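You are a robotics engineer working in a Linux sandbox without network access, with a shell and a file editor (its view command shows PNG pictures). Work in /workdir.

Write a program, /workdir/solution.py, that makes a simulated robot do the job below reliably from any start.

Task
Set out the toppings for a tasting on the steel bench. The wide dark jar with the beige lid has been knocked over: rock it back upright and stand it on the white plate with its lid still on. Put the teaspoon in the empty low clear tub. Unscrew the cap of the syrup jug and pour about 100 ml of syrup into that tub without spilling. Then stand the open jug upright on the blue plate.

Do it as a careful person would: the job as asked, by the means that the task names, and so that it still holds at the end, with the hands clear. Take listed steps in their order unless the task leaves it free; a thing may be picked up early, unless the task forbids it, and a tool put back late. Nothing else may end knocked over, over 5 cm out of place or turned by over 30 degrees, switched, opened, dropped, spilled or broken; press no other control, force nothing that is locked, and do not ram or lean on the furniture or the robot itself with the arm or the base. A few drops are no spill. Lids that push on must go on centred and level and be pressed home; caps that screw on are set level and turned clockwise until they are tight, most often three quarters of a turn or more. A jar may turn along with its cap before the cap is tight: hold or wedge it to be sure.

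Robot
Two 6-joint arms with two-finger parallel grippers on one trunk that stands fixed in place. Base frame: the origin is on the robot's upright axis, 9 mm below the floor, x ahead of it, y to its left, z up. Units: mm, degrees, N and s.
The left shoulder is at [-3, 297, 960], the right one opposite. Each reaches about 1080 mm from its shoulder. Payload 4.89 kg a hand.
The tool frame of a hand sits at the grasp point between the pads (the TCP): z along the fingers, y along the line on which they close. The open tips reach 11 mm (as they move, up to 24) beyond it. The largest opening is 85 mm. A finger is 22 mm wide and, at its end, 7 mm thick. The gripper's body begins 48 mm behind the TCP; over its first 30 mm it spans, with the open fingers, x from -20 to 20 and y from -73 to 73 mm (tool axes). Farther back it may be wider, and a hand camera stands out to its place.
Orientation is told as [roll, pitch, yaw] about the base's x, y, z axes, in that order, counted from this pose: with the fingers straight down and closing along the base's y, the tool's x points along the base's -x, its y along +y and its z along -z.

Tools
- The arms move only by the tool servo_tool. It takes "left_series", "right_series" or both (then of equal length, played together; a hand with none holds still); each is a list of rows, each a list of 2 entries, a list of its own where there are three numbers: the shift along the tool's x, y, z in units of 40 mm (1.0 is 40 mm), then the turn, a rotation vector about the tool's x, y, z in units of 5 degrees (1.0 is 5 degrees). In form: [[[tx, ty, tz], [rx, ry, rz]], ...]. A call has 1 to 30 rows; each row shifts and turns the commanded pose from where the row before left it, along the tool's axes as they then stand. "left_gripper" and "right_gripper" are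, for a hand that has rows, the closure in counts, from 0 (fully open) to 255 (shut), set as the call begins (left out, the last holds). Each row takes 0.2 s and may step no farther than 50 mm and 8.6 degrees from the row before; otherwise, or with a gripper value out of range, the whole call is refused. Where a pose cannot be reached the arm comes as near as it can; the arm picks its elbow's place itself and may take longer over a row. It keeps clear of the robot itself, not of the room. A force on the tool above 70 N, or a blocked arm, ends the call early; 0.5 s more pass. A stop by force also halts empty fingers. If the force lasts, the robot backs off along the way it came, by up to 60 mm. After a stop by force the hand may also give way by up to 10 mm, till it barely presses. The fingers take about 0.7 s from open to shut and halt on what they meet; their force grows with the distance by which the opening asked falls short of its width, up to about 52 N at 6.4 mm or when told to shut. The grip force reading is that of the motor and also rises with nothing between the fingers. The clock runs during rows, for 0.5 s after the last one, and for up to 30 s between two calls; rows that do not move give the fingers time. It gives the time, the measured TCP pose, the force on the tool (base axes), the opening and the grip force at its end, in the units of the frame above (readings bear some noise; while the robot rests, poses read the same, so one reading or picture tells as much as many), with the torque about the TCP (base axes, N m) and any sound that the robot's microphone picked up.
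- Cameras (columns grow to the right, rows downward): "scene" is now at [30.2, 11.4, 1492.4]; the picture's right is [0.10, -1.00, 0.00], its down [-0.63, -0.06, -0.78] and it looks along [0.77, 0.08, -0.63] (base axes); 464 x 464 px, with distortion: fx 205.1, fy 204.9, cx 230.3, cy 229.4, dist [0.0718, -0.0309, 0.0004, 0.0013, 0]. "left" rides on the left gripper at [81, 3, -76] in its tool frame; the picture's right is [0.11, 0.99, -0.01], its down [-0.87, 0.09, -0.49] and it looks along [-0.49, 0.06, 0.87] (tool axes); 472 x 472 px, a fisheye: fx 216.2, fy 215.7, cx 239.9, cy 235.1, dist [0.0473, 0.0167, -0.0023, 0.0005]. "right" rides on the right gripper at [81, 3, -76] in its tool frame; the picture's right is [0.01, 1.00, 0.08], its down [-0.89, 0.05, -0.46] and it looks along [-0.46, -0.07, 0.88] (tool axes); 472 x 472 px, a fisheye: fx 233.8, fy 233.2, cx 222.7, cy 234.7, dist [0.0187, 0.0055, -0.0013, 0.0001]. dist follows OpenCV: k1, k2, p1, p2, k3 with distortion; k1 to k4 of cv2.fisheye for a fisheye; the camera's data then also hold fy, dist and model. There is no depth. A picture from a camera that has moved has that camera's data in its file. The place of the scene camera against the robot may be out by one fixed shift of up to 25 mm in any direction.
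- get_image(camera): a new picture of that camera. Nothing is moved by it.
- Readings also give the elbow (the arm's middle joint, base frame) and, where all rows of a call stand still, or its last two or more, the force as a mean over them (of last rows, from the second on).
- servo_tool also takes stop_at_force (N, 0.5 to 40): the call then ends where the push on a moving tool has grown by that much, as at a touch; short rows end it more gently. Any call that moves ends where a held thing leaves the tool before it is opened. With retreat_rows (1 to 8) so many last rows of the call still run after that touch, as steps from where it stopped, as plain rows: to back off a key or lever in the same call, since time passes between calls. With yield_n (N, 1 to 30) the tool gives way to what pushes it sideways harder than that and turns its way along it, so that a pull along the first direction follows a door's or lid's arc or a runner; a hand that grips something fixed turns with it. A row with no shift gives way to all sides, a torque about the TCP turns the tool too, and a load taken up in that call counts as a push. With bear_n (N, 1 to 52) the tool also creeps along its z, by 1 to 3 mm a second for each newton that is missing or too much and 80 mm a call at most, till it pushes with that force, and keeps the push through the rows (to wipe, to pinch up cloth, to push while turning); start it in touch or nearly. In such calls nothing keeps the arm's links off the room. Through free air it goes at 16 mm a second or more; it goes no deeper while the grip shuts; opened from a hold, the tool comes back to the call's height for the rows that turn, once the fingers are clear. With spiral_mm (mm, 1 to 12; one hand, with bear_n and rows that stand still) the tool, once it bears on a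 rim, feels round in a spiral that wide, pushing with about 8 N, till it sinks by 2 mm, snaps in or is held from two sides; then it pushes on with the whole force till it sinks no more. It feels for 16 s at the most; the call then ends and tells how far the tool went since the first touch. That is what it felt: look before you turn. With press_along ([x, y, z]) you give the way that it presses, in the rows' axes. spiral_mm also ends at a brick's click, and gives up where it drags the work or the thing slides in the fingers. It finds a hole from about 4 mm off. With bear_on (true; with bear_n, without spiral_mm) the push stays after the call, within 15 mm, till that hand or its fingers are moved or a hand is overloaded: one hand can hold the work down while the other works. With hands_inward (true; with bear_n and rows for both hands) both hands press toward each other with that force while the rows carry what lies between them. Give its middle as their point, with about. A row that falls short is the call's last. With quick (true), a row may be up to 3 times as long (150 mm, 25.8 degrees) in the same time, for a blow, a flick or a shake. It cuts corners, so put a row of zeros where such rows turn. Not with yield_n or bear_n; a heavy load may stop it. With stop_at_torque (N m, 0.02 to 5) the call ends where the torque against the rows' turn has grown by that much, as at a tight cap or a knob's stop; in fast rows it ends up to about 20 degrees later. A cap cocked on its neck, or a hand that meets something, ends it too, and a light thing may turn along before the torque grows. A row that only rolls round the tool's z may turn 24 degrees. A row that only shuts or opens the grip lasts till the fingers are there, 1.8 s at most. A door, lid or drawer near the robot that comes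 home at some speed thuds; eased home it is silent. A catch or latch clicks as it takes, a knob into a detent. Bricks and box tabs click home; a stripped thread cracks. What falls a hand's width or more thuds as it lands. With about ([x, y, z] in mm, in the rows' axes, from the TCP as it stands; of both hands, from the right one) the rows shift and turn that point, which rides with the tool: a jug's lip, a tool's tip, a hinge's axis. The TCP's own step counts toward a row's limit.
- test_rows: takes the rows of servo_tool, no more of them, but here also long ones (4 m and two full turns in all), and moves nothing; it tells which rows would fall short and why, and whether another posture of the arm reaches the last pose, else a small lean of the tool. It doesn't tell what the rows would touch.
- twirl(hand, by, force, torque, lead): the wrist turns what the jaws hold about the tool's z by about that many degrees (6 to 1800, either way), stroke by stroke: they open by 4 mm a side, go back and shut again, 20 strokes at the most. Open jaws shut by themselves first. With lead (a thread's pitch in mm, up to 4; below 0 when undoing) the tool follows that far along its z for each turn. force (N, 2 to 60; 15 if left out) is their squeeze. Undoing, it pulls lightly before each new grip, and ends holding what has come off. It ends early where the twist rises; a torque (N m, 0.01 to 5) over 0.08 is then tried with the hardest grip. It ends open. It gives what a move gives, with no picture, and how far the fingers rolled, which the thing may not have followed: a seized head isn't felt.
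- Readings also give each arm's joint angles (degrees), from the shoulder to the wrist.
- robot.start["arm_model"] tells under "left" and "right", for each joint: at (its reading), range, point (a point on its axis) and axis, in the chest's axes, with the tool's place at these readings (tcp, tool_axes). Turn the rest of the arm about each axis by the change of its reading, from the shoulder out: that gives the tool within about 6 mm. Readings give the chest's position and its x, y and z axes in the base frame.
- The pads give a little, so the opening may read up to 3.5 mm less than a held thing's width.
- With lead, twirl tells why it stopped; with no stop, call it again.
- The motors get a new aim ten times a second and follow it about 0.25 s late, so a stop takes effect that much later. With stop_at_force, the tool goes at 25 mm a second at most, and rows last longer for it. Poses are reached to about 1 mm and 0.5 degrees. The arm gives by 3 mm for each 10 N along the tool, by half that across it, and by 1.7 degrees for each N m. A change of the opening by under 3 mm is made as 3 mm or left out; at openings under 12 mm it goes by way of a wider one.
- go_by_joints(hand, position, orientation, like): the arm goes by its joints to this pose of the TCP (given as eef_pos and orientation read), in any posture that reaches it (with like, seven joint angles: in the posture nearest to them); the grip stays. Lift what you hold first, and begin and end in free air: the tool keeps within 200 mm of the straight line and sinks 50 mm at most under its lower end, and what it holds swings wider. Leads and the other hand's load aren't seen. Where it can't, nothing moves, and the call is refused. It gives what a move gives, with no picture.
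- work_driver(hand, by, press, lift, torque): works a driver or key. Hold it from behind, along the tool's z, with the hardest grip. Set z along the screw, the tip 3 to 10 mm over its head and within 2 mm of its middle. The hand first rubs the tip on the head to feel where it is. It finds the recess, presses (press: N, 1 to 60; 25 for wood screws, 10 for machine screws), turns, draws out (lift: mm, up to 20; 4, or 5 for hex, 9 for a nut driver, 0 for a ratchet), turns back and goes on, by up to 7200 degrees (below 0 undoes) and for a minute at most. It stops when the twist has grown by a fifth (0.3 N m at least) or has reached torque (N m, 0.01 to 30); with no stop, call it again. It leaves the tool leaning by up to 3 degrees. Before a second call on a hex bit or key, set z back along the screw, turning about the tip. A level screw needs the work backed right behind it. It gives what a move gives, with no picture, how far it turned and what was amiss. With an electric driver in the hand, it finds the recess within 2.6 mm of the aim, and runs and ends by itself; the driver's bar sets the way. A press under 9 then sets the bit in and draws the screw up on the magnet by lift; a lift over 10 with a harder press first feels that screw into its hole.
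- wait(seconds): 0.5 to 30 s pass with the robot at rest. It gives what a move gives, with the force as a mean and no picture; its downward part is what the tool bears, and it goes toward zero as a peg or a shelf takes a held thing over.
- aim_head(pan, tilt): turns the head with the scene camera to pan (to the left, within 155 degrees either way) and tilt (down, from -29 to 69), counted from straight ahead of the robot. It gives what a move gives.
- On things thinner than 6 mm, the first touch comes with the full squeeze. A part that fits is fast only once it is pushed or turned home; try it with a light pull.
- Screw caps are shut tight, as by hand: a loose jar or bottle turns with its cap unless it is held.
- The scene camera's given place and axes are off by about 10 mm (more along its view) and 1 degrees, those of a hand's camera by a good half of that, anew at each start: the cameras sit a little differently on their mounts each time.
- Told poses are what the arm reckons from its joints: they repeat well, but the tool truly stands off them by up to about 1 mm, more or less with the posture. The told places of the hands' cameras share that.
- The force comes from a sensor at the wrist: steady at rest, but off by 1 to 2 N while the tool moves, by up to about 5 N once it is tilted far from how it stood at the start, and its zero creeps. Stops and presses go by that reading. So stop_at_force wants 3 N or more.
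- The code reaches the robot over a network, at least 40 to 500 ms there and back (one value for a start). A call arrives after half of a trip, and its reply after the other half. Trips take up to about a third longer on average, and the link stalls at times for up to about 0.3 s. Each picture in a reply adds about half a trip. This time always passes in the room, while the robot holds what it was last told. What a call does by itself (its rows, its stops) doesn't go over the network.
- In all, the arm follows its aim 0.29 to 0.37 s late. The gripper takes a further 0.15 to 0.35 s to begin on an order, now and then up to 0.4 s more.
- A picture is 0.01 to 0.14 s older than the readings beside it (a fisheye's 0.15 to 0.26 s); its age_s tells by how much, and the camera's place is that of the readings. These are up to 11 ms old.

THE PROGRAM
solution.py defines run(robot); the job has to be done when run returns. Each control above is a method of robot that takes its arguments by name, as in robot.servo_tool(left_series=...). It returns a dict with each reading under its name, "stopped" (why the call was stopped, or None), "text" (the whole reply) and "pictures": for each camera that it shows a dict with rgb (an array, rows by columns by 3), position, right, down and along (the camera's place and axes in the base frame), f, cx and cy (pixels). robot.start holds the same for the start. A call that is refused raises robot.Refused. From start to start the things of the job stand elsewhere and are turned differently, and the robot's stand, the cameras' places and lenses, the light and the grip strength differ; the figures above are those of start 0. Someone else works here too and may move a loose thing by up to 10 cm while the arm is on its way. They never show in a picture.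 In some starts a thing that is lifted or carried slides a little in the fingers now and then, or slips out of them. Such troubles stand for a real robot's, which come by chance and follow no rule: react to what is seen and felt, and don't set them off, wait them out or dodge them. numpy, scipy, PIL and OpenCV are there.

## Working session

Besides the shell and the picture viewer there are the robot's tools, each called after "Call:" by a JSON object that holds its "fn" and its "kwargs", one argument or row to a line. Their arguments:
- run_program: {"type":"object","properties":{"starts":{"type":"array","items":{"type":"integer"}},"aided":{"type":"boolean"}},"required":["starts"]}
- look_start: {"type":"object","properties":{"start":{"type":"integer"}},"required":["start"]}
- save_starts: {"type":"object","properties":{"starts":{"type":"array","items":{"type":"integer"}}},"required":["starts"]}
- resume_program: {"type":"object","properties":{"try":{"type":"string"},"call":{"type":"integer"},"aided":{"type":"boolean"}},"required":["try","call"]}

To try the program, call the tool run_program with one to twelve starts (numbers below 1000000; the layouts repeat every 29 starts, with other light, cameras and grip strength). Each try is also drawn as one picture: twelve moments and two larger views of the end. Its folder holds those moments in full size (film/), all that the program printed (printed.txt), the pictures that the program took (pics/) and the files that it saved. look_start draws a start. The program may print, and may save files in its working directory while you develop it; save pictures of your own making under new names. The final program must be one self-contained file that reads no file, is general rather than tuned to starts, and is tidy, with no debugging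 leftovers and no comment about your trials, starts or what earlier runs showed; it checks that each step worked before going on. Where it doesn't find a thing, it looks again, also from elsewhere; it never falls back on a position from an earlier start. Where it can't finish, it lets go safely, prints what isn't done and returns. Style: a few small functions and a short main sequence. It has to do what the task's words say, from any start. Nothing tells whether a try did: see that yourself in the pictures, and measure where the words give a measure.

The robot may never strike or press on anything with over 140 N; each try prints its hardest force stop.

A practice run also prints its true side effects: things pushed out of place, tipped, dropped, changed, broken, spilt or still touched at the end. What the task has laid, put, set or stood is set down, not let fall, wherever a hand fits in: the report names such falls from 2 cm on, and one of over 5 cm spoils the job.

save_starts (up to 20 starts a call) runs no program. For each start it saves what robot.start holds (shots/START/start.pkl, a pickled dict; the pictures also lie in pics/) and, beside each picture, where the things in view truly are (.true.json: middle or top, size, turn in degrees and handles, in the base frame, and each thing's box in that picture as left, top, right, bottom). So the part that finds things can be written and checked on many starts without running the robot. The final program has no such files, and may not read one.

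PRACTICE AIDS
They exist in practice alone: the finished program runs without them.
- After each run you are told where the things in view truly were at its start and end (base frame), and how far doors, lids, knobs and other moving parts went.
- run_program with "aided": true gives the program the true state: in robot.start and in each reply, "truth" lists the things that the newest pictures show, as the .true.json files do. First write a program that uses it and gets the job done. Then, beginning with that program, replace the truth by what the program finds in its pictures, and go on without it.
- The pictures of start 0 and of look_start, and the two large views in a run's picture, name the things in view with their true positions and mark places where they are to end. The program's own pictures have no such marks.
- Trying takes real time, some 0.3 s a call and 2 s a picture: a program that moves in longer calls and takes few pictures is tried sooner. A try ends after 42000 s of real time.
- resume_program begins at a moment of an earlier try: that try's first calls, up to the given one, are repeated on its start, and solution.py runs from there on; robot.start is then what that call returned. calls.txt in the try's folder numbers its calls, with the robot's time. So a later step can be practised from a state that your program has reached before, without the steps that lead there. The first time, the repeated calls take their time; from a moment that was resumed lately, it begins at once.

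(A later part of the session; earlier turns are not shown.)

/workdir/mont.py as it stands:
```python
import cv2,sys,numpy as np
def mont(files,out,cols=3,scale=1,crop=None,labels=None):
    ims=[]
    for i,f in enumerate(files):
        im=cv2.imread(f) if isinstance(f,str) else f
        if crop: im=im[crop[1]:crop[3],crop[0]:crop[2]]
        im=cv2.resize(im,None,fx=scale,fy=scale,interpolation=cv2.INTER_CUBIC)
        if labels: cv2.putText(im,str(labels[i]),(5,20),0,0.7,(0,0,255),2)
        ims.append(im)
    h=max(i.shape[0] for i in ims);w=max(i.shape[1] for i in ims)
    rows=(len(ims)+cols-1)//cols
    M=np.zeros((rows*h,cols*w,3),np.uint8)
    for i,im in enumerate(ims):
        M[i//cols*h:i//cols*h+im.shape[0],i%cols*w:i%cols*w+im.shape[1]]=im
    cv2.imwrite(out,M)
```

Call:
{"fn": "run_program", "kwargs": {
  "starts": [16,21,25,39,58,59,60,61,62,63,64,71],
  "aided": true
}}

```text
start 16: the program ran to its end; ended at 45 s after 29 calls; force stops 0; side effects: none; picture: runs/031_start16/film.png
truly, at the start (base frame, mm): hazelnut spread jar middle [702.0, -560.0, 901.0], turned 58.0 degrees; side plate middle [794.0, -422.0, 865.0], turned -156.0 degrees; maple syrup jug middle [406.0, -661.0, 958.0], turned -102.0 degrees; portion tub middle [253.0, -738.0, 885.0], turned 65.0 degrees; side plate middle [593.0, -877.0, 865.0], turned 144.0 degrees; teaspoon middle [246.0, -1034.0, 862.0], turned -83.0 degrees; jug cap middle [406.0, -657.0, 1053.0], turned -102.0 degrees
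truly, at the end (base frame, mm): hazelnut spread jar middle [702.0, -560.0, 901.0], turned 58.0 degrees; side plate middle [794.0, -422.0, 865.0], turned -156.0 degrees; maple syrup jug middle [406.0, -661.0, 958.0], turned -102.0 degrees; portion tub middle [253.0, -738.0, 885.0], turned 65.0 degrees; side plate middle [593.0, -877.0, 865.0], turned 144.0 degrees; teaspoon middle [246.0, -1034.0, 862.0], turned -83.0 degrees; jar lid middle [642.0, -523.0, 901.0], turned 58.0 degrees; shop scale tare button middle [1080.0, -501.0, 919.0], slid to -0.0 (shut 0.0, open 2.0); jug cap middle [406.0, -657.0, 1053.0], turned -102.0 degrees
truly, parts that move: sealer arm turns from 0 (shut) to 20 (open) degrees: -0 at the start, -0 to -0 on the way, -0 at the end; sealer time dial turns from 0 (shut) to 180 (open) degrees: 0 at the start, 0 to 0 on the way, 0 at the end; sample drawer slides from 0 (shut) to 360 (open) mm: 0 at the start, 0 to 0 on the way, 0 at the end; shop scale tare button slides from 0 (shut) to 2 (open) mm: -0 at the start, -0 to -0 on the way, -0 at the end

start 21: the program ran to its end; ended at 57 s after 29 calls; force stops 0; side effects: none; picture: runs/031_start21/film.png
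truly, at the start (base frame, mm): hazelnut spread jar middle [758.0, 125.0, 890.0], turned -80.0 degrees; side plate middle [791.0, 351.0, 854.0], turned -163.0 degrees; maple syrup jug middle [715.0, -246.0, 947.0], turned -148.0 degrees; portion tub middle [777.0, -395.0, 874.0], turned -111.0 degrees; side plate middle [848.0, 1.0, 854.0], turned -80.0 degrees; teaspoon middle [1061.0, -160.0, 851.0], turned 169.0 degrees; jug cap middle [718.0, -244.0, 1042.0], turned -148.0 degrees
truly, at the end (base frame, mm): hazelnut spread jar middle [758.0, 125.0, 890.0], turned -80.0 degrees; side plate middle [791.0, 351.0, 854.0], turned -163.0 degrees; maple syrup jug middle [715.0, -246.0, 947.0], turned -148.0 degrees; portion tub middle [777.0, -395.0, 874.0], turned -111.0 degrees; side plate middle [848.0, 1.0, 854.0], turned -80.0 degrees; teaspoon middle [1061.0, -160.0, 851.0], turned 169.0 degrees; jar lid middle [689.0, 113.0, 890.0], turned -80.0 degrees; label roll middle [1011.0, 236.0, 879.0], turned 94.0 degrees; shop scale tare button middle [963.0, 573.0, 908.0], slid to -0.0 (shut 0.0, open 2.0)
truly, parts that move: sealer time dial turns from 0 (shut) to 180 (open) degrees: 0 at the start, 0 to 0 on the way, 0 at the end; sealer arm turns from 0 (shut) to 20 (open) degrees: -0 at the start, -0 to -0 on the way, -0 at the end; sample drawer slides from 0 (shut) to 360 (open) mm: 0 at the start, 0 to 0 on the way, 0 at the end; shop scale tare button slides from 0 (shut) to 2 (open) mm: -0 at the start, -0 to -0 on the way, -0 at the end

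start 25: the program ran to its end; ended at 52 s after 30 calls; force stops 0; side effects: none; picture: runs/031_start25/film.png
truly, at the start (base frame, mm): hazelnut spread jar middle [960.0, 180.0, 935.0], turned -13.0 degrees; side plate middle [877.0, 386.0, 867.0], turned 14.0 degrees; maple syrup jug middle [869.0, 191.0, 960.0], turned 11.0 degrees; portion tub middle [726.0, -222.0, 888.0], turned -139.0 degrees; side plate middle [948.0, -70.0, 867.0], turned 107.0 degrees; teaspoon middle [865.0, -405.0, 864.0], turned -158.0 degrees
truly, at the end (base frame, mm): hazelnut spread jar middle [960.0, 180.0, 935.0], turned -13.0 degrees; side plate middle [877.0, 386.0, 867.0], turned 14.0 degrees; maple syrup jug middle [869.0, 191.0, 960.0], turned 11.0 degrees; portion tub middle [726.0, -222.0, 888.0], turned -139.0 degrees; side plate middle [948.0, -70.0, 867.0], turned 107.0 degrees; teaspoon middle [865.0, -405.0, 864.0], turned -158.0 degrees; jug cap middle [866.0, 191.0, 1055.0], turned 11.0 degrees; jar lid middle [960.0, 180.0, 1005.0], turned -13.0 degrees; shop scale tare button middle [1078.0, 512.0, 922.0], slid to -0.0 (shut 0.0, open 2.0)
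truly, parts that move: sealer time dial turns from 0 (shut) to 180 (open) degrees: 0 at the start, 0 to 0 on the way, 0 at the end; sealer arm turns from 0 (shut) to 20 (open) degrees: -0 at the start, -0 to -0 on the way, -0 at the end; sample drawer slides from 0 (shut) to 360 (open) mm: 0 at the start, 0 to 0 on the way, 0 at the end; shop scale tare button slides from 0 (shut) to 2 (open) mm: -0 at the start, -0 to -0 on the way, -0 at the end

start 39: the program ran to its end; ended at 48 s after 29 calls; force stops 0; side effects: none; picture: runs/031_start39/film.png
truly, at the start (base frame, mm): hazelnut spread jar middle [757.0, 306.0, 899.0], turned 94.0 degrees; side plate middle [681.0, 711.0, 864.0], turned 132.0 degrees; maple syrup jug middle [668.0, -8.0, 956.0], turned -80.0 degrees; portion tub middle [944.0, -273.0, 884.0], turned 136.0 degrees; side plate middle [897.0, 124.0, 864.0], turned -75.0 degrees; teaspoon middle [800.0, -269.0, 861.0], turned 163.0 degrees; jug cap middle [667.0, -4.0, 1053.0], turned -10.0 degrees
truly, at the end (base frame, mm): hazelnut spread jar middle [757.0, 306.0, 899.0], turned 94.0 degrees; side plate middle [681.0, 711.0, 864.0], turned 132.0 degrees; maple syrup jug middle [668.0, -8.0, 956.0], turned -80.0 degrees; portion tub middle [944.0, -273.0, 884.0], turned 136.0 degrees; side plate middle [897.0, 124.0, 864.0], turned -75.0 degrees; teaspoon middle [800.0, -269.0, 861.0], turned 163.0 degrees; ticket drawer middle [702.0, 731.0, 730.0], slid to 0.0 (shut 0.0, open 360.0); mini oven door middle [104.0, -776.0, 1017.0], turned to -0.0 degrees (shut 0.0, open 88.0); shop scale tare button middle [975.0, 653.0, 918.0], slid to -0.0 (shut 0.0, open 2.0); unpriced strudel tray middle [828.0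, 988.0, 875.0], turned -81.0 degrees
truly, parts that move: sealer time dial turns from 0 (shut) to 180 (open) degrees: 0 at the start, 0 to 0 on the way, 0 at the end; sealer arm turns from 0 (shut) to 20 (open) degrees: -0 at the start, -0 to -0 on the way, -0 at the end; sample drawer slides from 0 (shut) to 360 (open) mm: 0 at the start, 0 to 0 on the way, 0 at the end; ticket drawer slides from 0 (shut) to 360 (open) mm: 0 at the start, 0 to 0 on the way, 0 at the end; shop scale tare button slides from 0 (shut) to 2 (open) mm: -0 at the start, -0 to -0 on the way, -0 at the end; mini oven door turns from 0 (shut) to 88 (open) degrees: -0 at the start, -0 to -0 on the way, -0 at the end

start 58: the program ran to its end; ended at 49 s after 29 calls; force stops 0; side effects: none; picture: runs/031_start58/film.png
truly, at the start (base frame, mm): hazelnut spread jar middle [844.0, 164.0, 905.0], turned -87.0 degrees; side plate middle [765.0, 332.0, 869.0], turned -107.0 degrees; maple syrup jug middle [760.0, -9.0, 961.0], turned -146.0 degrees; portion tub middle [716.0, -272.0, 889.0], turned 53.0 degrees; side plate middle [1022.0, 15.0, 869.0], turned -164.0 degrees; teaspoon middle [948.0, -385.0, 866.0], turned 100.0 degrees
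truly, at the end (base frame, mm): hazelnut spread jar middle [844.0, 164.0, 905.0], turned -87.0 degrees; side plate middle [765.0, 332.0, 869.0], turned -107.0 degrees; maple syrup jug middle [760.0, -9.0, 961.0], turned -146.0 degrees; portion tub middle [716.0, -272.0, 889.0], turned 53.0 degrees; side plate middle [1022.0, 15.0, 869.0], turned -164.0 degrees; teaspoon middle [948.0, -385.0, 866.0], turned 100.0 degrees; jar lid middle [774.0, 160.0, 905.0], turned -87.0 degrees; jug cap middle [763.0, -7.0, 1057.0], turned -96.0 degrees; shop scale tare button middle [1025.0, 514.0, 923.0], slid to -0.0 (shut 0.0, open 2.0)
truly, parts that move: sealer time dial turns from 0 (shut) to 180 (open) degrees: 0 at the start, 0 to 0 on the way, 0 at the end; sealer arm turns from 0 (shut) to 20 (open) degrees: -0 at the start, -0 to -0 on the way, -0 at the end; sample drawer slides from 0 (shut) to 360 (open) mm: 0 at the start, 0 to 0 on the way, 0 at the end; shop scale tare button slides from 0 (shut) to 2 (open) mm: -0 at the start, -0 to -0 on the way, -0 at the end

start 59: the program ran to its end; ended at 55 s after 30 calls; force stops 0; side effects: none; picture: runs/031_start59/film.png
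truly, at the start (base frame, mm): hazelnut spread jar middle [869.0, 158.0, 901.0], turned 87.0 degrees; side plate middle [815.0, 454.0, 865.0], turned -91.0 degrees; maple syrup jug middle [833.0, -11.0, 958.0], turned 165.0 degrees; portion tub middle [741.0, -433.0, 886.0], turned -108.0 degrees; side plate middle [1009.0, -75.0, 865.0], turned 2.0 degrees; teaspoon middle [945.0, -224.0, 862.0], turned 17.0 degrees; jug cap middle [836.0, -12.0, 1053.0], turned 165.0 degrees
truly, at the end (base frame, mm): hazelnut spread jar middle [869.0, 158.0, 901.0], turned 87.0 degrees; side plate middle [815.0, 454.0, 865.0], turned -91.0 degrees; maple syrup jug middle [833.0, -11.0, 958.0], turned 165.0 degrees; portion tub middle [741.0, -433.0, 886.0], turned -108.0 degrees; side plate middle [1009.0, -75.0, 865.0], turned 2.0 degrees; teaspoon middle [945.0, -224.0, 862.0], turned 17.0 degrees; jar lid middle [799.0, 161.0, 901.0], turned 87.0 degrees; shop scale tare button middle [1100.0, 468.0, 920.0], slid to -0.0 (shut 0.0, open 2.0); ticket drawer middle [842.0, 587.0, 731.0], slid to 0.0 (shut 0.0, open 360.0)
truly, parts that move: sealer time dial turns from 0 (shut) to 180 (open) degrees: 0 at the start, 0 to 0 on the way, 0 at the end; sealer arm turns from 0 (shut) to 20 (open) degrees: -0 at the start, -0 to -0 on the way, -0 at the end; sample drawer slides from 0 (shut) to 360 (open) mm: 0 at the start, 0 to 0 on the way, 0 at the end; shop scale tare button slides from 0 (shut) to 2 (open) mm: -0 at the start, -0 to -0 on the way, -0 at the end; ticket drawer slides from 0 (shut) to 360 (open) mm: 0 at the start, 0 to 0 on the way, 0 at the end

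start 60: the program ran to its end; ended at 49 s after 29 calls; force stops 0; side effects: none; picture: runs/031_start60/film.png
truly, at the start (base frame, mm): hazelnut spread jar middle [807.0, 111.0, 892.0], turned 91.0 degrees; side plate middle [811.0, 309.0, 857.0], turned -172.0 degrees; maple syrup jug middle [677.0, 94.0, 949.0], turned 92.0 degrees; portion tub middle [679.0, -362.0, 877.0], turned 46.0 degrees; side plate middle [981.0, -125.0, 857.0], turned -167.0 degrees; teaspoon middle [797.0, -397.0, 854.0], turned 47.0 degrees; jug cap middle [677.0, 91.0, 1045.0], turned 139.0 degrees
truly, at the end (base frame, mm): hazelnut spread jar middle [807.0, 111.0, 892.0], turned 91.0 degrees; side plate middle [811.0, 309.0, 857.0], turned -172.0 degrees; maple syrup jug middle [677.0, 94.0, 949.0], turned 92.0 degrees; portion tub middle [679.0, -362.0, 877.0], turned 46.0 degrees; side plate middle [981.0, -125.0, 857.0], turned -167.0 degrees; teaspoon middle [797.0, -397.0, 854.0], turned 47.0 degrees; jug cap middle [677.0, 91.0, 1045.0], turned 139.0 degrees; jar lid middle [737.0, 110.0, 892.0], turned 91.0 degrees; shop scale tare button middle [1082.0, 408.0, 911.0], slid to -0.0 (shut 0.0, open 2.0)
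truly, parts that move: sealer time dial turns from 0 (shut) to 180 (open) degrees: 0 at the start, 0 to 0 on the way, 0 at the end; sealer arm turns from 0 (shut) to 20 (open) degrees: -0 at the start, -0 to -0 on the way, -0 at the end; sample drawer slides from 0 (shut) to 360 (open) mm: 0 at the start, 0 to 0 on the way, 0 at the end; shop scale tare button slides from 0 (shut) to 2 (open) mm: -0 at the start, -0 to -0 on the way, -0 at the end

start 61: the program ran to its end; ended at 58 s after 29 calls; force stops 0; side effects: none; picture: runs/031_start61/film.png
truly, at the start (base frame, mm): hazelnut spread jar middle [820.0, 164.0, 888.0], turned 81.0 degrees; side plate middle [677.0, 445.0, 851.0], turned -3.0 degrees; maple syrup jug middle [702.0, 74.0, 944.0], turned -164.0 degrees; portion tub middle [663.0, -164.0, 872.0], turned -44.0 degrees; side plate middle [911.0, -124.0, 851.0], turned -18.0 degrees; teaspoon middle [774.0, -620.0, 849.0], turned -82.0 degrees; jug cap middle [705.0, 75.0, 1039.0], turned -164.0 degrees
truly, at the end (base frame, mm): hazelnut spread jar middle [820.0, 164.0, 888.0], turned 81.0 degrees; side plate middle [677.0, 445.0, 851.0], turned -3.0 degrees; maple syrup jug middle [702.0, 74.0, 944.0], turned -164.0 degrees; portion tub middle [663.0, -164.0, 872.0], turned -44.0 degrees; side plate middle [911.0, -124.0, 851.0], turned -18.0 degrees; teaspoon middle [774.0, -620.0, 849.0], turned -82.0 degrees; jar lid middle [751.0, 175.0, 888.0], turned 81.0 degrees; jug cap middle [705.0, 75.0, 1039.0], turned -164.0 degrees; ticket drawer middle [756.0, 568.0, 718.0], slid to 0.0 (shut 0.0, open 360.0)
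truly, parts that move: sealer arm turns from 0 (shut) to 20 (open) degrees: -0 at the start, -0 to -0 on the way, -0 at the end; sealer time dial turns from 0 (shut) to 180 (open) degrees: 0 at the start, 0 to 0 on the way, 0 at the end; sample drawer slides from 0 (shut) to 360 (open) mm: 0 at the start, 0 to 0 on the way, 0 at the end; shop scale tare button slides from 0 (shut) to 2 (open) mm: -0 at the start, -0 to -0 on the way, -0 at the end; ticket drawer slides from 0 (shut) to 360 (open) mm: 0 at the start, 0 to 0 on the way, 0 at the end

start 62: the program ran to its end; ended at 50 s after 29 calls; force stops 0; side effects: none; picture: runs/031_start62/film.png
truly, at the start (base frame, mm): hazelnut spread jar middle [777.0, 252.0, 896.0], turned 84.0 degrees; side plate middle [751.0, 424.0, 860.0], turned -83.0 degrees; maple syrup jug middle [666.0, -14.0, 953.0], turned -102.0 degrees; portion tub middle [731.0, -226.0, 881.0], turned -45.0 degrees; side plate middle [924.0, 11.0, 860.0], turned 92.0 degrees; teaspoon middle [957.0, -317.0, 858.0], turned 98.0 degrees; jug cap middle [667.0, -10.0, 1049.0], turned -36.0 degrees; jar lid middle [707.0, 259.0, 896.0], turned 84.0 degrees
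truly, at the end (base frame, mm): hazelnut spread jar middle [777.0, 252.0, 896.0], turned 84.0 degrees; side plate middle [751.0, 424.0, 860.0], turned -83.0 degrees; maple syrup jug middle [666.0, -14.0, 953.0], turned -102.0 degrees; portion tub middle [731.0, -226.0, 881.0], turned -45.0 degrees; side plate middle [924.0, 11.0, 860.0], turned 92.0 degrees; teaspoon middle [957.0, -317.0, 858.0], turned 98.0 degrees; jar lid middle [707.0, 259.0, 896.0], turned 84.0 degrees; shop scale tare button middle [979.0, 576.0, 915.0], slid to -0.0 (shut 0.0, open 2.0); jug cap middle [667.0, -10.0, 1049.0], turned -36.0 degrees
truly, parts that move: sealer time dial turns from 0 (shut) to 180 (open) degrees: 0 at the start, 0 to 0 on the way, 0 at the end; sealer arm turns from 0 (shut) to 20 (open) degrees: -0 at the start, -0 to -0 on the way, -0 at the end; sample drawer slides from 0 (shut) to 360 (open) mm: 0 at the start, 0 to 0 on the way, 0 at the end; shop scale tare button slides from 0 (shut) to 2 (open) mm: -0 at the start, -0 to -0 on the way, -0 at the end

start 63: the program ran to its end; ended at 49 s after 29 calls; force stops 0; side effects: none; picture: runs/031_start63/film.png
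truly, at the start (base frame, mm): hazelnut spread jar middle [772.0, 41.0, 894.0], turned -69.0 degrees; side plate middle [896.0, 201.0, 859.0], turned 99.0 degrees; maple syrup jug middle [850.0, -75.0, 951.0], turned 51.0 degrees; portion tub middle [758.0, -331.0, 879.0], turned -173.0 degrees; side plate middle [943.0, -309.0, 859.0], turned -102.0 degrees; teaspoon middle [725.0, -518.0, 856.0], turned -4.0 degrees; jar lid middle [707.0, 16.0, 894.0], turned -69.0 degrees
truly, at the end (base frame, mm): hazelnut spread jar middle [772.0, 41.0, 894.0], turned -69.0 degrees; side plate middle [896.0, 201.0, 859.0], turned 99.0 degrees; maple syrup jug middle [850.0, -75.0, 951.0], turned 51.0 degrees; portion tub middle [758.0, -331.0, 879.0], turned -173.0 degrees; side plate middle [943.0, -309.0, 859.0], turned -102.0 degrees; teaspoon middle [725.0, -518.0, 856.0], turned -4.0 degrees; jug cap middle [848.0, -78.0, 1047.0], turned 96.0 degrees; jar lid middle [707.0, 16.0, 894.0], turned -69.0 degrees; label roll middle [1058.0, 34.0, 884.0], turned 83.0 degrees; shop scale tare button middle [1099.0, 371.0, 913.0], slid to -0.0 (shut 0.0, open 2.0)
truly, parts that move: sealer arm turns from 0 (shut) to 20 (open) degrees: -0 at the start, -0 to -0 on the way, -0 at the end; sealer time dial turns from 0 (shut) to 180 (open) degrees: 0 at the start, 0 to 0 on the way, 0 at the end; sample drawer slides from 0 (shut) to 360 (open) mm: 0 at the start, 0 to 0 on the way, 0 at the end; shop scale tare button slides from 0 (shut) to 2 (open) mm: -0 at the start, -0 to -0 on the way, -0 at the end

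start 64: the program ran to its end; ended at 59 s after 30 calls; force stops 0; side effects: none; picture: runs/031_start64/film.png
truly, at the start (base frame, mm): hazelnut spread jar middle [936.0, 58.0, 893.0], turned -96.0 degrees; side plate middle [763.0, 282.0, 858.0], turned -164.0 degrees; maple syrup jug middle [774.0, 74.0, 950.0], turned -98.0 degrees; portion tub middle [723.0, -410.0, 878.0], turned 132.0 degrees; side plate middle [1033.0, -197.0, 858.0], turned -59.0 degrees; teaspoon middle [868.0, -574.0, 855.0], turned -151.0 degrees
truly, at the end (base frame, mm): hazelnut spread jar middle [936.0, 58.0, 893.0], turned -96.0 degrees; side plate middle [763.0, 282.0, 858.0], turned -164.0 degrees; maple syrup jug middle [774.0, 74.0, 950.0], turned -98.0 degrees; portion tub middle [723.0, -410.0, 878.0], turned 132.0 degrees; side plate middle [1033.0, -197.0, 858.0], turned -59.0 degrees; teaspoon middle [868.0, -574.0, 855.0], turned -151.0 degrees; jug cap middle [774.0, 78.0, 1046.0], turned -98.0 degrees; jar lid middle [867.0, 65.0, 893.0], turned -96.0 degrees
truly, parts that move: sealer arm turns from 0 (shut) to 20 (open) degrees: -0 at the start, -0 to -0 on the way, -0 at the end; sealer time dial turns from 0 (shut) to 180 (open) degrees: 0 at the start, 0 to 0 on the way, 0 at the end; sample drawer slides from 0 (shut) to 360 (open) mm: 0 at the start, 0 to 0 on the way, 0 at the end; shop scale tare button slides from 0 (shut) to 2 (open) mm: -0 at the start, -0 to -0 on the way, -0 at the end

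start 71: the program ran to its end; ended at 50 s after 29 calls; force stops 0; side effects: none; picture: runs/031_start71/film.png
truly, at the start (base frame, mm): hazelnut spread jar middle [861.0, -203.0, 900.0], turned -133.0 degrees; side plate middle [949.0, 112.0, 865.0], turned 26.0 degrees; maple syrup jug middle [678.0, -343.0, 957.0], turned 106.0 degrees; portion tub middle [493.0, -482.0, 885.0], turned 159.0 degrees; side plate middle [843.0, -485.0, 865.0], turned 154.0 degrees; teaspoon middle [797.0, -686.0, 862.0], turned -42.0 degrees; jug cap middle [679.0, -347.0, 1053.0], turned 106.0 degrees
truly, at the end (base frame, mm): hazelnut spread jar middle [861.0, -203.0, 900.0], turned -133.0 degrees; side plate middle [949.0, 112.0, 865.0], turned 26.0 degrees; maple syrup jug middle [678.0, -343.0, 957.0], turned 106.0 degrees; portion tub middle [493.0, -482.0, 885.0], turned 159.0 degrees; side plate middle [843.0, -485.0, 865.0], turned 154.0 degrees; teaspoon middle [797.0, -686.0, 862.0], turned -42.0 degrees; jar lid middle [810.0, -155.0, 900.0], turned -133.0 degrees
truly, parts that move: sealer arm turns from 0 (shut) to 20 (open) degrees: -0 at the start, -0 to -0 on the way, -0 at the end; sealer time dial turns from 0 (shut) to 180 (open) degrees: 0 at the start, 0 to 0 on the way, 0 at the end; sample drawer slides from 0 (shut) to 360 (open) mm: 0 at the start, 0 to 0 on the way, 0 at the end
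```

```bash
cd /workdir && ls && cat src/a_core.py && cat src/b_view.py
```

```text
dev
ds.py
last.sh
mont.py
pics
runs
shots
show.py
solution.py
src
start0
t2.py
t_kin.py
tmp
truth.py
"""Set out the tasting: jar onto the white plate, spoon into the tub, 100 ml of syrup, jug onto the blue plate.

Lengths are mm, angles degrees, places in the base frame. A pose is a pair (TCP, 3x3 tool axes).
"""
import itertools
from dataclasses import dataclass

import cv2
import numpy as np
from scipy import ndimage
from scipy.spatial.transform import Rotation

X, Y, UP = np.eye(3)
DOWN = np.diag([-1.0, 1.0, -1.0])
STILL = [[0, 0, 0], [0, 0, 0]]
JOINT_RANGE = np.array([[-120, 120], [-60, 100], [7, 158], [-60, 265], [15, 145], [-172, 172]])
WRIST_AT_ZERO = np.array([[-1.0, 0, 0], [0, 0, -1], [0, -1, 0]])


class Trouble(Exception):
    """A step did not work out."""


# ---------------------------------------------------------------- geometry

def turn(axis, angle):
    return cv2.Rodrigues(np.asarray(axis, float) * np.radians(angle))[0]


def heading(angle):
    a = np.radians(angle)
    return np.stack([np.cos(a), np.sin(a), 0 * a], -1)


def bearing(vector):
    return np.degrees(np.arctan2(vector[1], vector[0]))


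def wrap(angle):
    return (angle + 180) % 360 - 180


def apart(a, b):
    """Distance in plan view."""
    return np.linalg.norm(np.asarray(a)[..., :2] - np.asarray(b)[..., :2], axis=-1)


def pitched(azimuth, pitch, roll=0):
    """Tool axes with the fingers `pitch` below level. Unrolled, they close level and the camera trails."""
    return turn(UP, azimuth) @ turn(Y, pitch - 90) @ DOWN @ turn(UP, roll)


def holding(point, axes, ahead):
    """The pose that has `point` so far ahead of the TCP."""
    return point - ahead * axes[:, 2], axes


def raised(pose, height):
    return pose[0] + height * UP, pose[1]


# ---------------------------------------------------------------- arms

class Arm:
    def __init__(self, robot, name):
        self.robot, self.name, self.reply = robot, name, robot.start
        self.mirror = np.diag([1.0, 1 if name == "left" else -1, 1])
        self.base = self.mirror @ [60, 420, 960]
        self.aim = self.pose()
        self.lens = self.aim[1].T @ (robot.start["pictures"][name]["position"] - self.aim[0])
        self.lens_error = np.zeros(3)

    def read(self, what):
        return np.array(self.reply[f"{self.name}_{what}"])

    def pose(self):
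        return self.read("eef_pos"), Rotation.from_euler("xyz", self.read("orientation"), True).as_matrix() @ DOWN

    def forward(self, q):
        swing, hand = turn(UP, -q[0]), turn(Y, q[1] + q[2] - q[3])
        wrist = 425 * turn(Y, q[1]) @ UP + 392 * turn(Y, q[1] + q[2]) @ UP + 100 * hand @ X - 134 * Y
        axes = swing @ hand @ turn(X, q[4]) @ turn(Y, q[5]) @ WRIST_AT_ZERO
        return self.base + self.mirror @ (swing @ wrist + 242 * axes[:, 2]), self.mirror @ axes @ self.mirror

    def joints(self, pose, slack=0):
        """Joint angles for a pose, elbow up and wrist unflipped, or None if it is out of reach."""
        axes = self.mirror @ pose[1] @ self.mirror
        wrist = self.mirror @ (pose[0] - self.base) - 242 * axes[:, 2]
        out = np.sqrt(max(wrist[:2] @ wrist[:2] - 134 ** 2, 0))
        swing = bearing(wrist) + bearing([out, 134])
        m = turn(UP, -swing) @ axes @ WRIST_AT_ZERO.T
        hand = bearing([m[2, 1], m[0, 1]])
        out, up = np.array([out, wrist[2]]) - 100 * heading(-hand)[:2]
        elbow = np.degrees(np.arccos(np.clip((out ** 2 + up ** 2 - 425 ** 2 - 392 ** 2) / (2 * 425 * 392), -1, 1)))
        shoulder = bearing([up, out]) - bearing(425 * X + 392 * heading(elbow))
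        q = np.array([-swing, shoulder, elbow, wrap(shoulder + elbow - hand - 104) + 104,
                      np.degrees(np.arccos(np.clip(m[1, 1], -1, 1))), bearing([-m[1, 2], m[1, 0]])])
        return q if np.all((q >= JOINT_RANGE[:, 0] - slack) & (q <= JOINT_RANGE[:, 1] + slack)) else None

    def reaches(self, poses):
        """Whether the arm can pass through all the poses without unwinding its wrist."""
        last = None
        for pose in poses:
            q = self.joints(pose)
            if q is None or (last is not None and abs(q[5] - last[5]) > 170):
                return False
            last = q
        return True

    def send(self, rows, **options):
        self.reply = self.robot.servo_tool(**{f"{self.name}_series": rows}, **options)

    def follow(self, poses, step=40, swing=7, **options):
        """Go straight from pose to pose. Returns why the robot stopped early, or None."""
        rows, (place, axes) = [], self.aim
        for goal, goal_axes in poses:
            spin = Rotation.from_matrix(axes.T @ goal_axes).as_rotvec(degrees=True)
            count = int(max(np.linalg.norm(goal - place) / step, np.linalg.norm(spin) / swing)) + 1
            for _ in range(count):
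                rows.append([(axes.T @ (goal - place) / count / 40).tolist(), (spin / count / 5).tolist()])
                axes = axes @ turn(spin, 1 / count)
            place = goal
        self.aim = poses[-1]
        for first in range(0, len(rows), 30):
            self.send(rows[first:first + 30], **options)
            why = self.reply["stopped"] or next((key for key in self.reply if "out of reach" in key), None)
            if why:
                self.aim = self.pose()
                return why
        return None

    def move(self, *poses, **options):
        why = self.follow(poses, **options)
        if why:
            raise Trouble(f"the {self.name} arm {why}")

    def lifted(self, q, height):
        """The joint angles with the shoulder raised till the tool is that high."""
        while self.forward(q)[0][2] < height and q[1] > JOINT_RANGE[1, 0]:
            q = q - [0, 1, 0, 1, 0, 0]
        return q

    def travel(self, pose, height):
        """Swing the arm to a pose by its joints, passing at that height at least."""
        start, end = self.joints(self.aim, slack=90), self.joints(pose)
        if end is None:
            raise Trouble(f"a place is out of the {self.name} arm's reach")
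        stops = [start, self.lifted(start, height), self.lifted(end, height), end]
        self.move(*[self.forward(q) for a, b in zip(stops, stops[1:])
                    for q in np.linspace(a, b, int(np.ceil(abs(b - a).max() / 12)) + 1)[1:]], pose, step=48, swing=8)

    def grip(self, opening):
        """Drive the fingers toward an opening and return the one they reach."""
        self.send([STILL], **{f"{self.name}_gripper": int(round(255 - 3 * opening))})
        return float(self.read("opening"))

    def push(self):
        """The upward force on the tool at rest."""
        self.send([STILL] * 2)
        self.reply = self.robot.wait(seconds=1)
        return self.read("mean force")[2]


# ---------------------------------------------------------------- pictures

def grid(*axes):
    return np.array(list(itertools.product(*axes)), float)


def climb(score, start, steps, halvings=3):
    """Pattern search for the maximum of a score that takes many candidates at once."""
    best, steps = np.array(start, float), np.array(steps, float)
    pattern = grid(*[(0, -1, 1)] * len(best))
    for _ in range(40):
        values = score(best + pattern * steps)
        best += pattern[values.argmax()] * steps
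        if values.argmax() == 0:
            if halvings == 0:
                break
            steps, halvings = steps / 2, halvings - 1
    return best, values.max()


class View:
    """A picture of a hand camera that can be read at points in space."""

    def __init__(self, picture, pose, lens_error):
        self.picture, self.pose = picture, pose
        self.eye = picture["position"] + pose[1] @ lens_error
        self.axes = np.array([picture["right"], picture["down"], picture["along"]])
        self.colour = np.log(cv2.GaussianBlur(picture["rgb"].astype(np.float32), (0, 0), 0.7) + 8)

    def pixels(self, points):
        c = self.picture
        x, y, z = np.moveaxis((points - self.eye) @ self.axes.T, -1, 0)
        off_axis = np.hypot(x, y) + 1e-9
        angle = np.arctan2(off_axis, z)
        scale = angle * np.polyval([*c["dist"][::-1], 1], np.minimum(angle, 1.5) ** 2) / off_axis
        return np.stack([y * scale * c["fy"] + c["cy"], x * scale * c["f"] + c["cx"]])

    def read(self, layer, points):
        return ndimage.map_coordinates(layer, self.pixels(points), order=1, cval=np.nan)


def pad_edges():
    """Pairs of points, light side and dark side, along the edges of the open finger pads in the tool frame."""
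    edges = [((11, 43.7, -24), (11, 43.7, 6), Y), ((11, 48.8, -24), (11, 48.8, -1), -Y),
             ((11, 45, -26.3), (11, 48, -26.3), UP), ((-7, 42.5, 11), (7, 42.5, 11), UP),
             ((-11, 42.5, -22), (-11, 42.5, 8), -Y)]
    pairs = np.concatenate([[np.linspace(a, b, 8) + side * light for side in (1, -1)] for a, b, light in edges], 1)
    return np.concatenate([pairs, pairs * [1, -1, 1]], 1)


def lens_error(view):
    """How far the camera sits from its given place, in tool axes, found from where it sees the open fingers."""
    place, axes = view.pose
    points, grey = pad_edges(), view.colour.mean(-1)

    def score(shifts):
        light, dark = view.read(grey, place + (points[:, None] - shifts[:, None]) @ axes.T)
        return np.nan_to_num(np.tanh(light - dark)).mean(-1)

    shifts = grid(np.arange(-15, 16, 1.5), np.arange(-15, 16, 1), np.arange(-27, 28, 1.5))
    return climb(score, shifts[score(shifts).argmax()], [1, 1, 1])
```

```bash
cd /workdir && cat dev/collect.py dev/rec.py ds.py && ls runs | tail -30 && ls -la runs/031_start16
```

```text
def viewpoint(arm,point,distance,az,top):
    now=arm.joints(arm.aim,slack=90)
    for pitch in range(top,30,-5):
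        opts=[]
        for roll in range(-180,180,30):
            R=pitched(az,pitch,roll);pose=(point-distance*R[:,2]-R@arm.lens,R);q=arm.joints(pose)
            if q is not None and pose[0][2]>850+245: opts.append((abs(q-now).max()+abs(roll),roll,pose))
        if opts: return min(opts)[2]
    assert distance<900
    return viewpoint(arm,point,distance+20,az+np.sign(wrap(bearing(point-arm.base)-az))*5,min(90,top+3))
def look(arm,point,distance,tag,top=58):
    pan=arm.robot.start['head pan, tilt'][0]
    arm.travel(viewpoint(arm,np.array(point,float),distance,pan,top),1130);arm.send([STILL]);arm.robot.tag=tag
    return arm.robot.get_image(camera=arm.name)
def run(robot):
    L,R=Arm(robot,'left'),Arm(robot,'right');rng=np.random.default_rng(int(robot.start['left_eef_pos'][0]*10))
    L.travel((np.array([350,550,1250.]),DOWN),1130)
    pan=robot.start['head pan, tilt'][0];T={}
    for side in(250,-100,-450):
        for t in look(R,heading(pan)*830+heading(pan+90)*side+850*UP,520,'survey')['truth']:T[t['name'],t['centre'][1]//30]=t
    def get(n,k=0): return np.r_[sorted([t['centre'] for t in T.values() if n in t['name']],key=lambda c:-c[1])[k][:2]+rng.normal(0,8,2),850]
    look(R,get('teaspoon'),340,'spoon');look(R,get('teaspoon'),330,'spoonb',75);look(R,get('portion tub'),340,'tub');look(R,get('syrup jug')+200*UP,150,'jug',90)
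    R.travel((np.array([350,-550,1250.]),DOWN),1130)
    A=L if apart(get('spread jar'),L.base)<1000 else R
    look(A,get('spread jar')+46*UP,280,'jar',70);look(A,get('side plate'),340,'white')


# ---- development only: record every picture with the truth
import pickle as _pickle, traceback as _tb
_run = run
class _Rec:
    def __init__(s, robot):
        s.__dict__.update(_r=robot, log=[], last=robot.start, tag='', n=0)
    def __getattr__(s, name):
        f = getattr(s._r, name)
        if name in ('start', 'Refused'): return f
        def g(**k):
            r = f(**k); s.n += 1
            if name == 'get_image':
                c = dict(r['pictures'][k['camera']]); c['png'] = cv2.imencode('.png', c.pop('rgb'))[1]
                s.log.append(dict(pic=c, cam=k['camera'], truth=r.get('truth'), tag=s.tag, call=s.n,
                                  reply={a: b for a, b in s.last.items() if a not in ('pictures', 'text', 'truth', 'arm_model')}))
            else: s.last = r
            return r
        return g
def run(robot):
    global REC
    REC = _Rec(robot)
    try: _run(REC)
    finally:
        _pickle.dump(dict(start=robot.start, log=REC.log), open('rec.pkl', 'wb'))
import pickle,glob,cv2,numpy as np,sys,time
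from mont import mont
np.set_printoptions(precision=2,suppress=True,linewidth=170)
def rec(run):
    d=pickle.load(open(f'runs/{run}/rec.pkl','rb'))
    for e in d['log']: e['pic']['rgb']=cv2.imdecode(e['pic'].pop('png'),1)
    return d
def runs(*pats): return [p.split('/')[1] for pat in pats for p in sorted(glob.glob(f'runs/{pat}/rec.pkl'))]
def bgr(e): return np.ascontiguousarray(e['pic']['rgb'][...,::-1])
if __name__=='__main__':
    ims=[];lab=[]
    for r in runs(sys.argv[1]):
        L=rec(r)['log']
        sel=sys.argv[2]
        idx=[i for i,e in enumerate(L) if e['tag']==sel] if sel.isalpha() else eval(sel)
        for i in idx: ims.append(bgr(L[i]));lab.append(f"{r[9:]}:{i} {L[i]['tag']}")
    mont(ims,'tmp/m.png',int(sys.argv[3]),float(sys.argv[4]),eval(sys.argv[5]) if len(sys.argv)>5 else None,lab)
015_start13
016_start13
017_start0
018_start21
019_start21
020_start21
021_start21
022_start21
023_start21
024_start21
025_start21
026_start21
027_start9
028_start9
029_start21
029_start9
030_start0
030_start16
031_start16
031_start21
031_start25
031_start39
031_start58
031_start59
031_start60
031_start61
031_start62
031_start63
031_start64
031_start71
total 5784
drwxr-xr-x  4 agent agent    4096 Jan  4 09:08 .
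drwxr-xr-x 52 agent agent    4096 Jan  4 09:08 ..
-rw-r--r--  1 agent agent     587 Jan  1  1970 calls.txt
drwxr-xr-x  2 agent agent    4096 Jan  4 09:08 film
-rw-r--r--  1 agent agent  895563 Jan  1  1970 film.png
drwxr-xr-x  2 agent agent    4096 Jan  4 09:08 pics
-rw-r--r--  1 agent agent       0 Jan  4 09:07 printed.txt
-rw-r--r--  1 agent agent 4990932 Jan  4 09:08 rec.pkl
-rw-r--r--  1 agent agent   12036 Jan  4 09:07 solution.py
```

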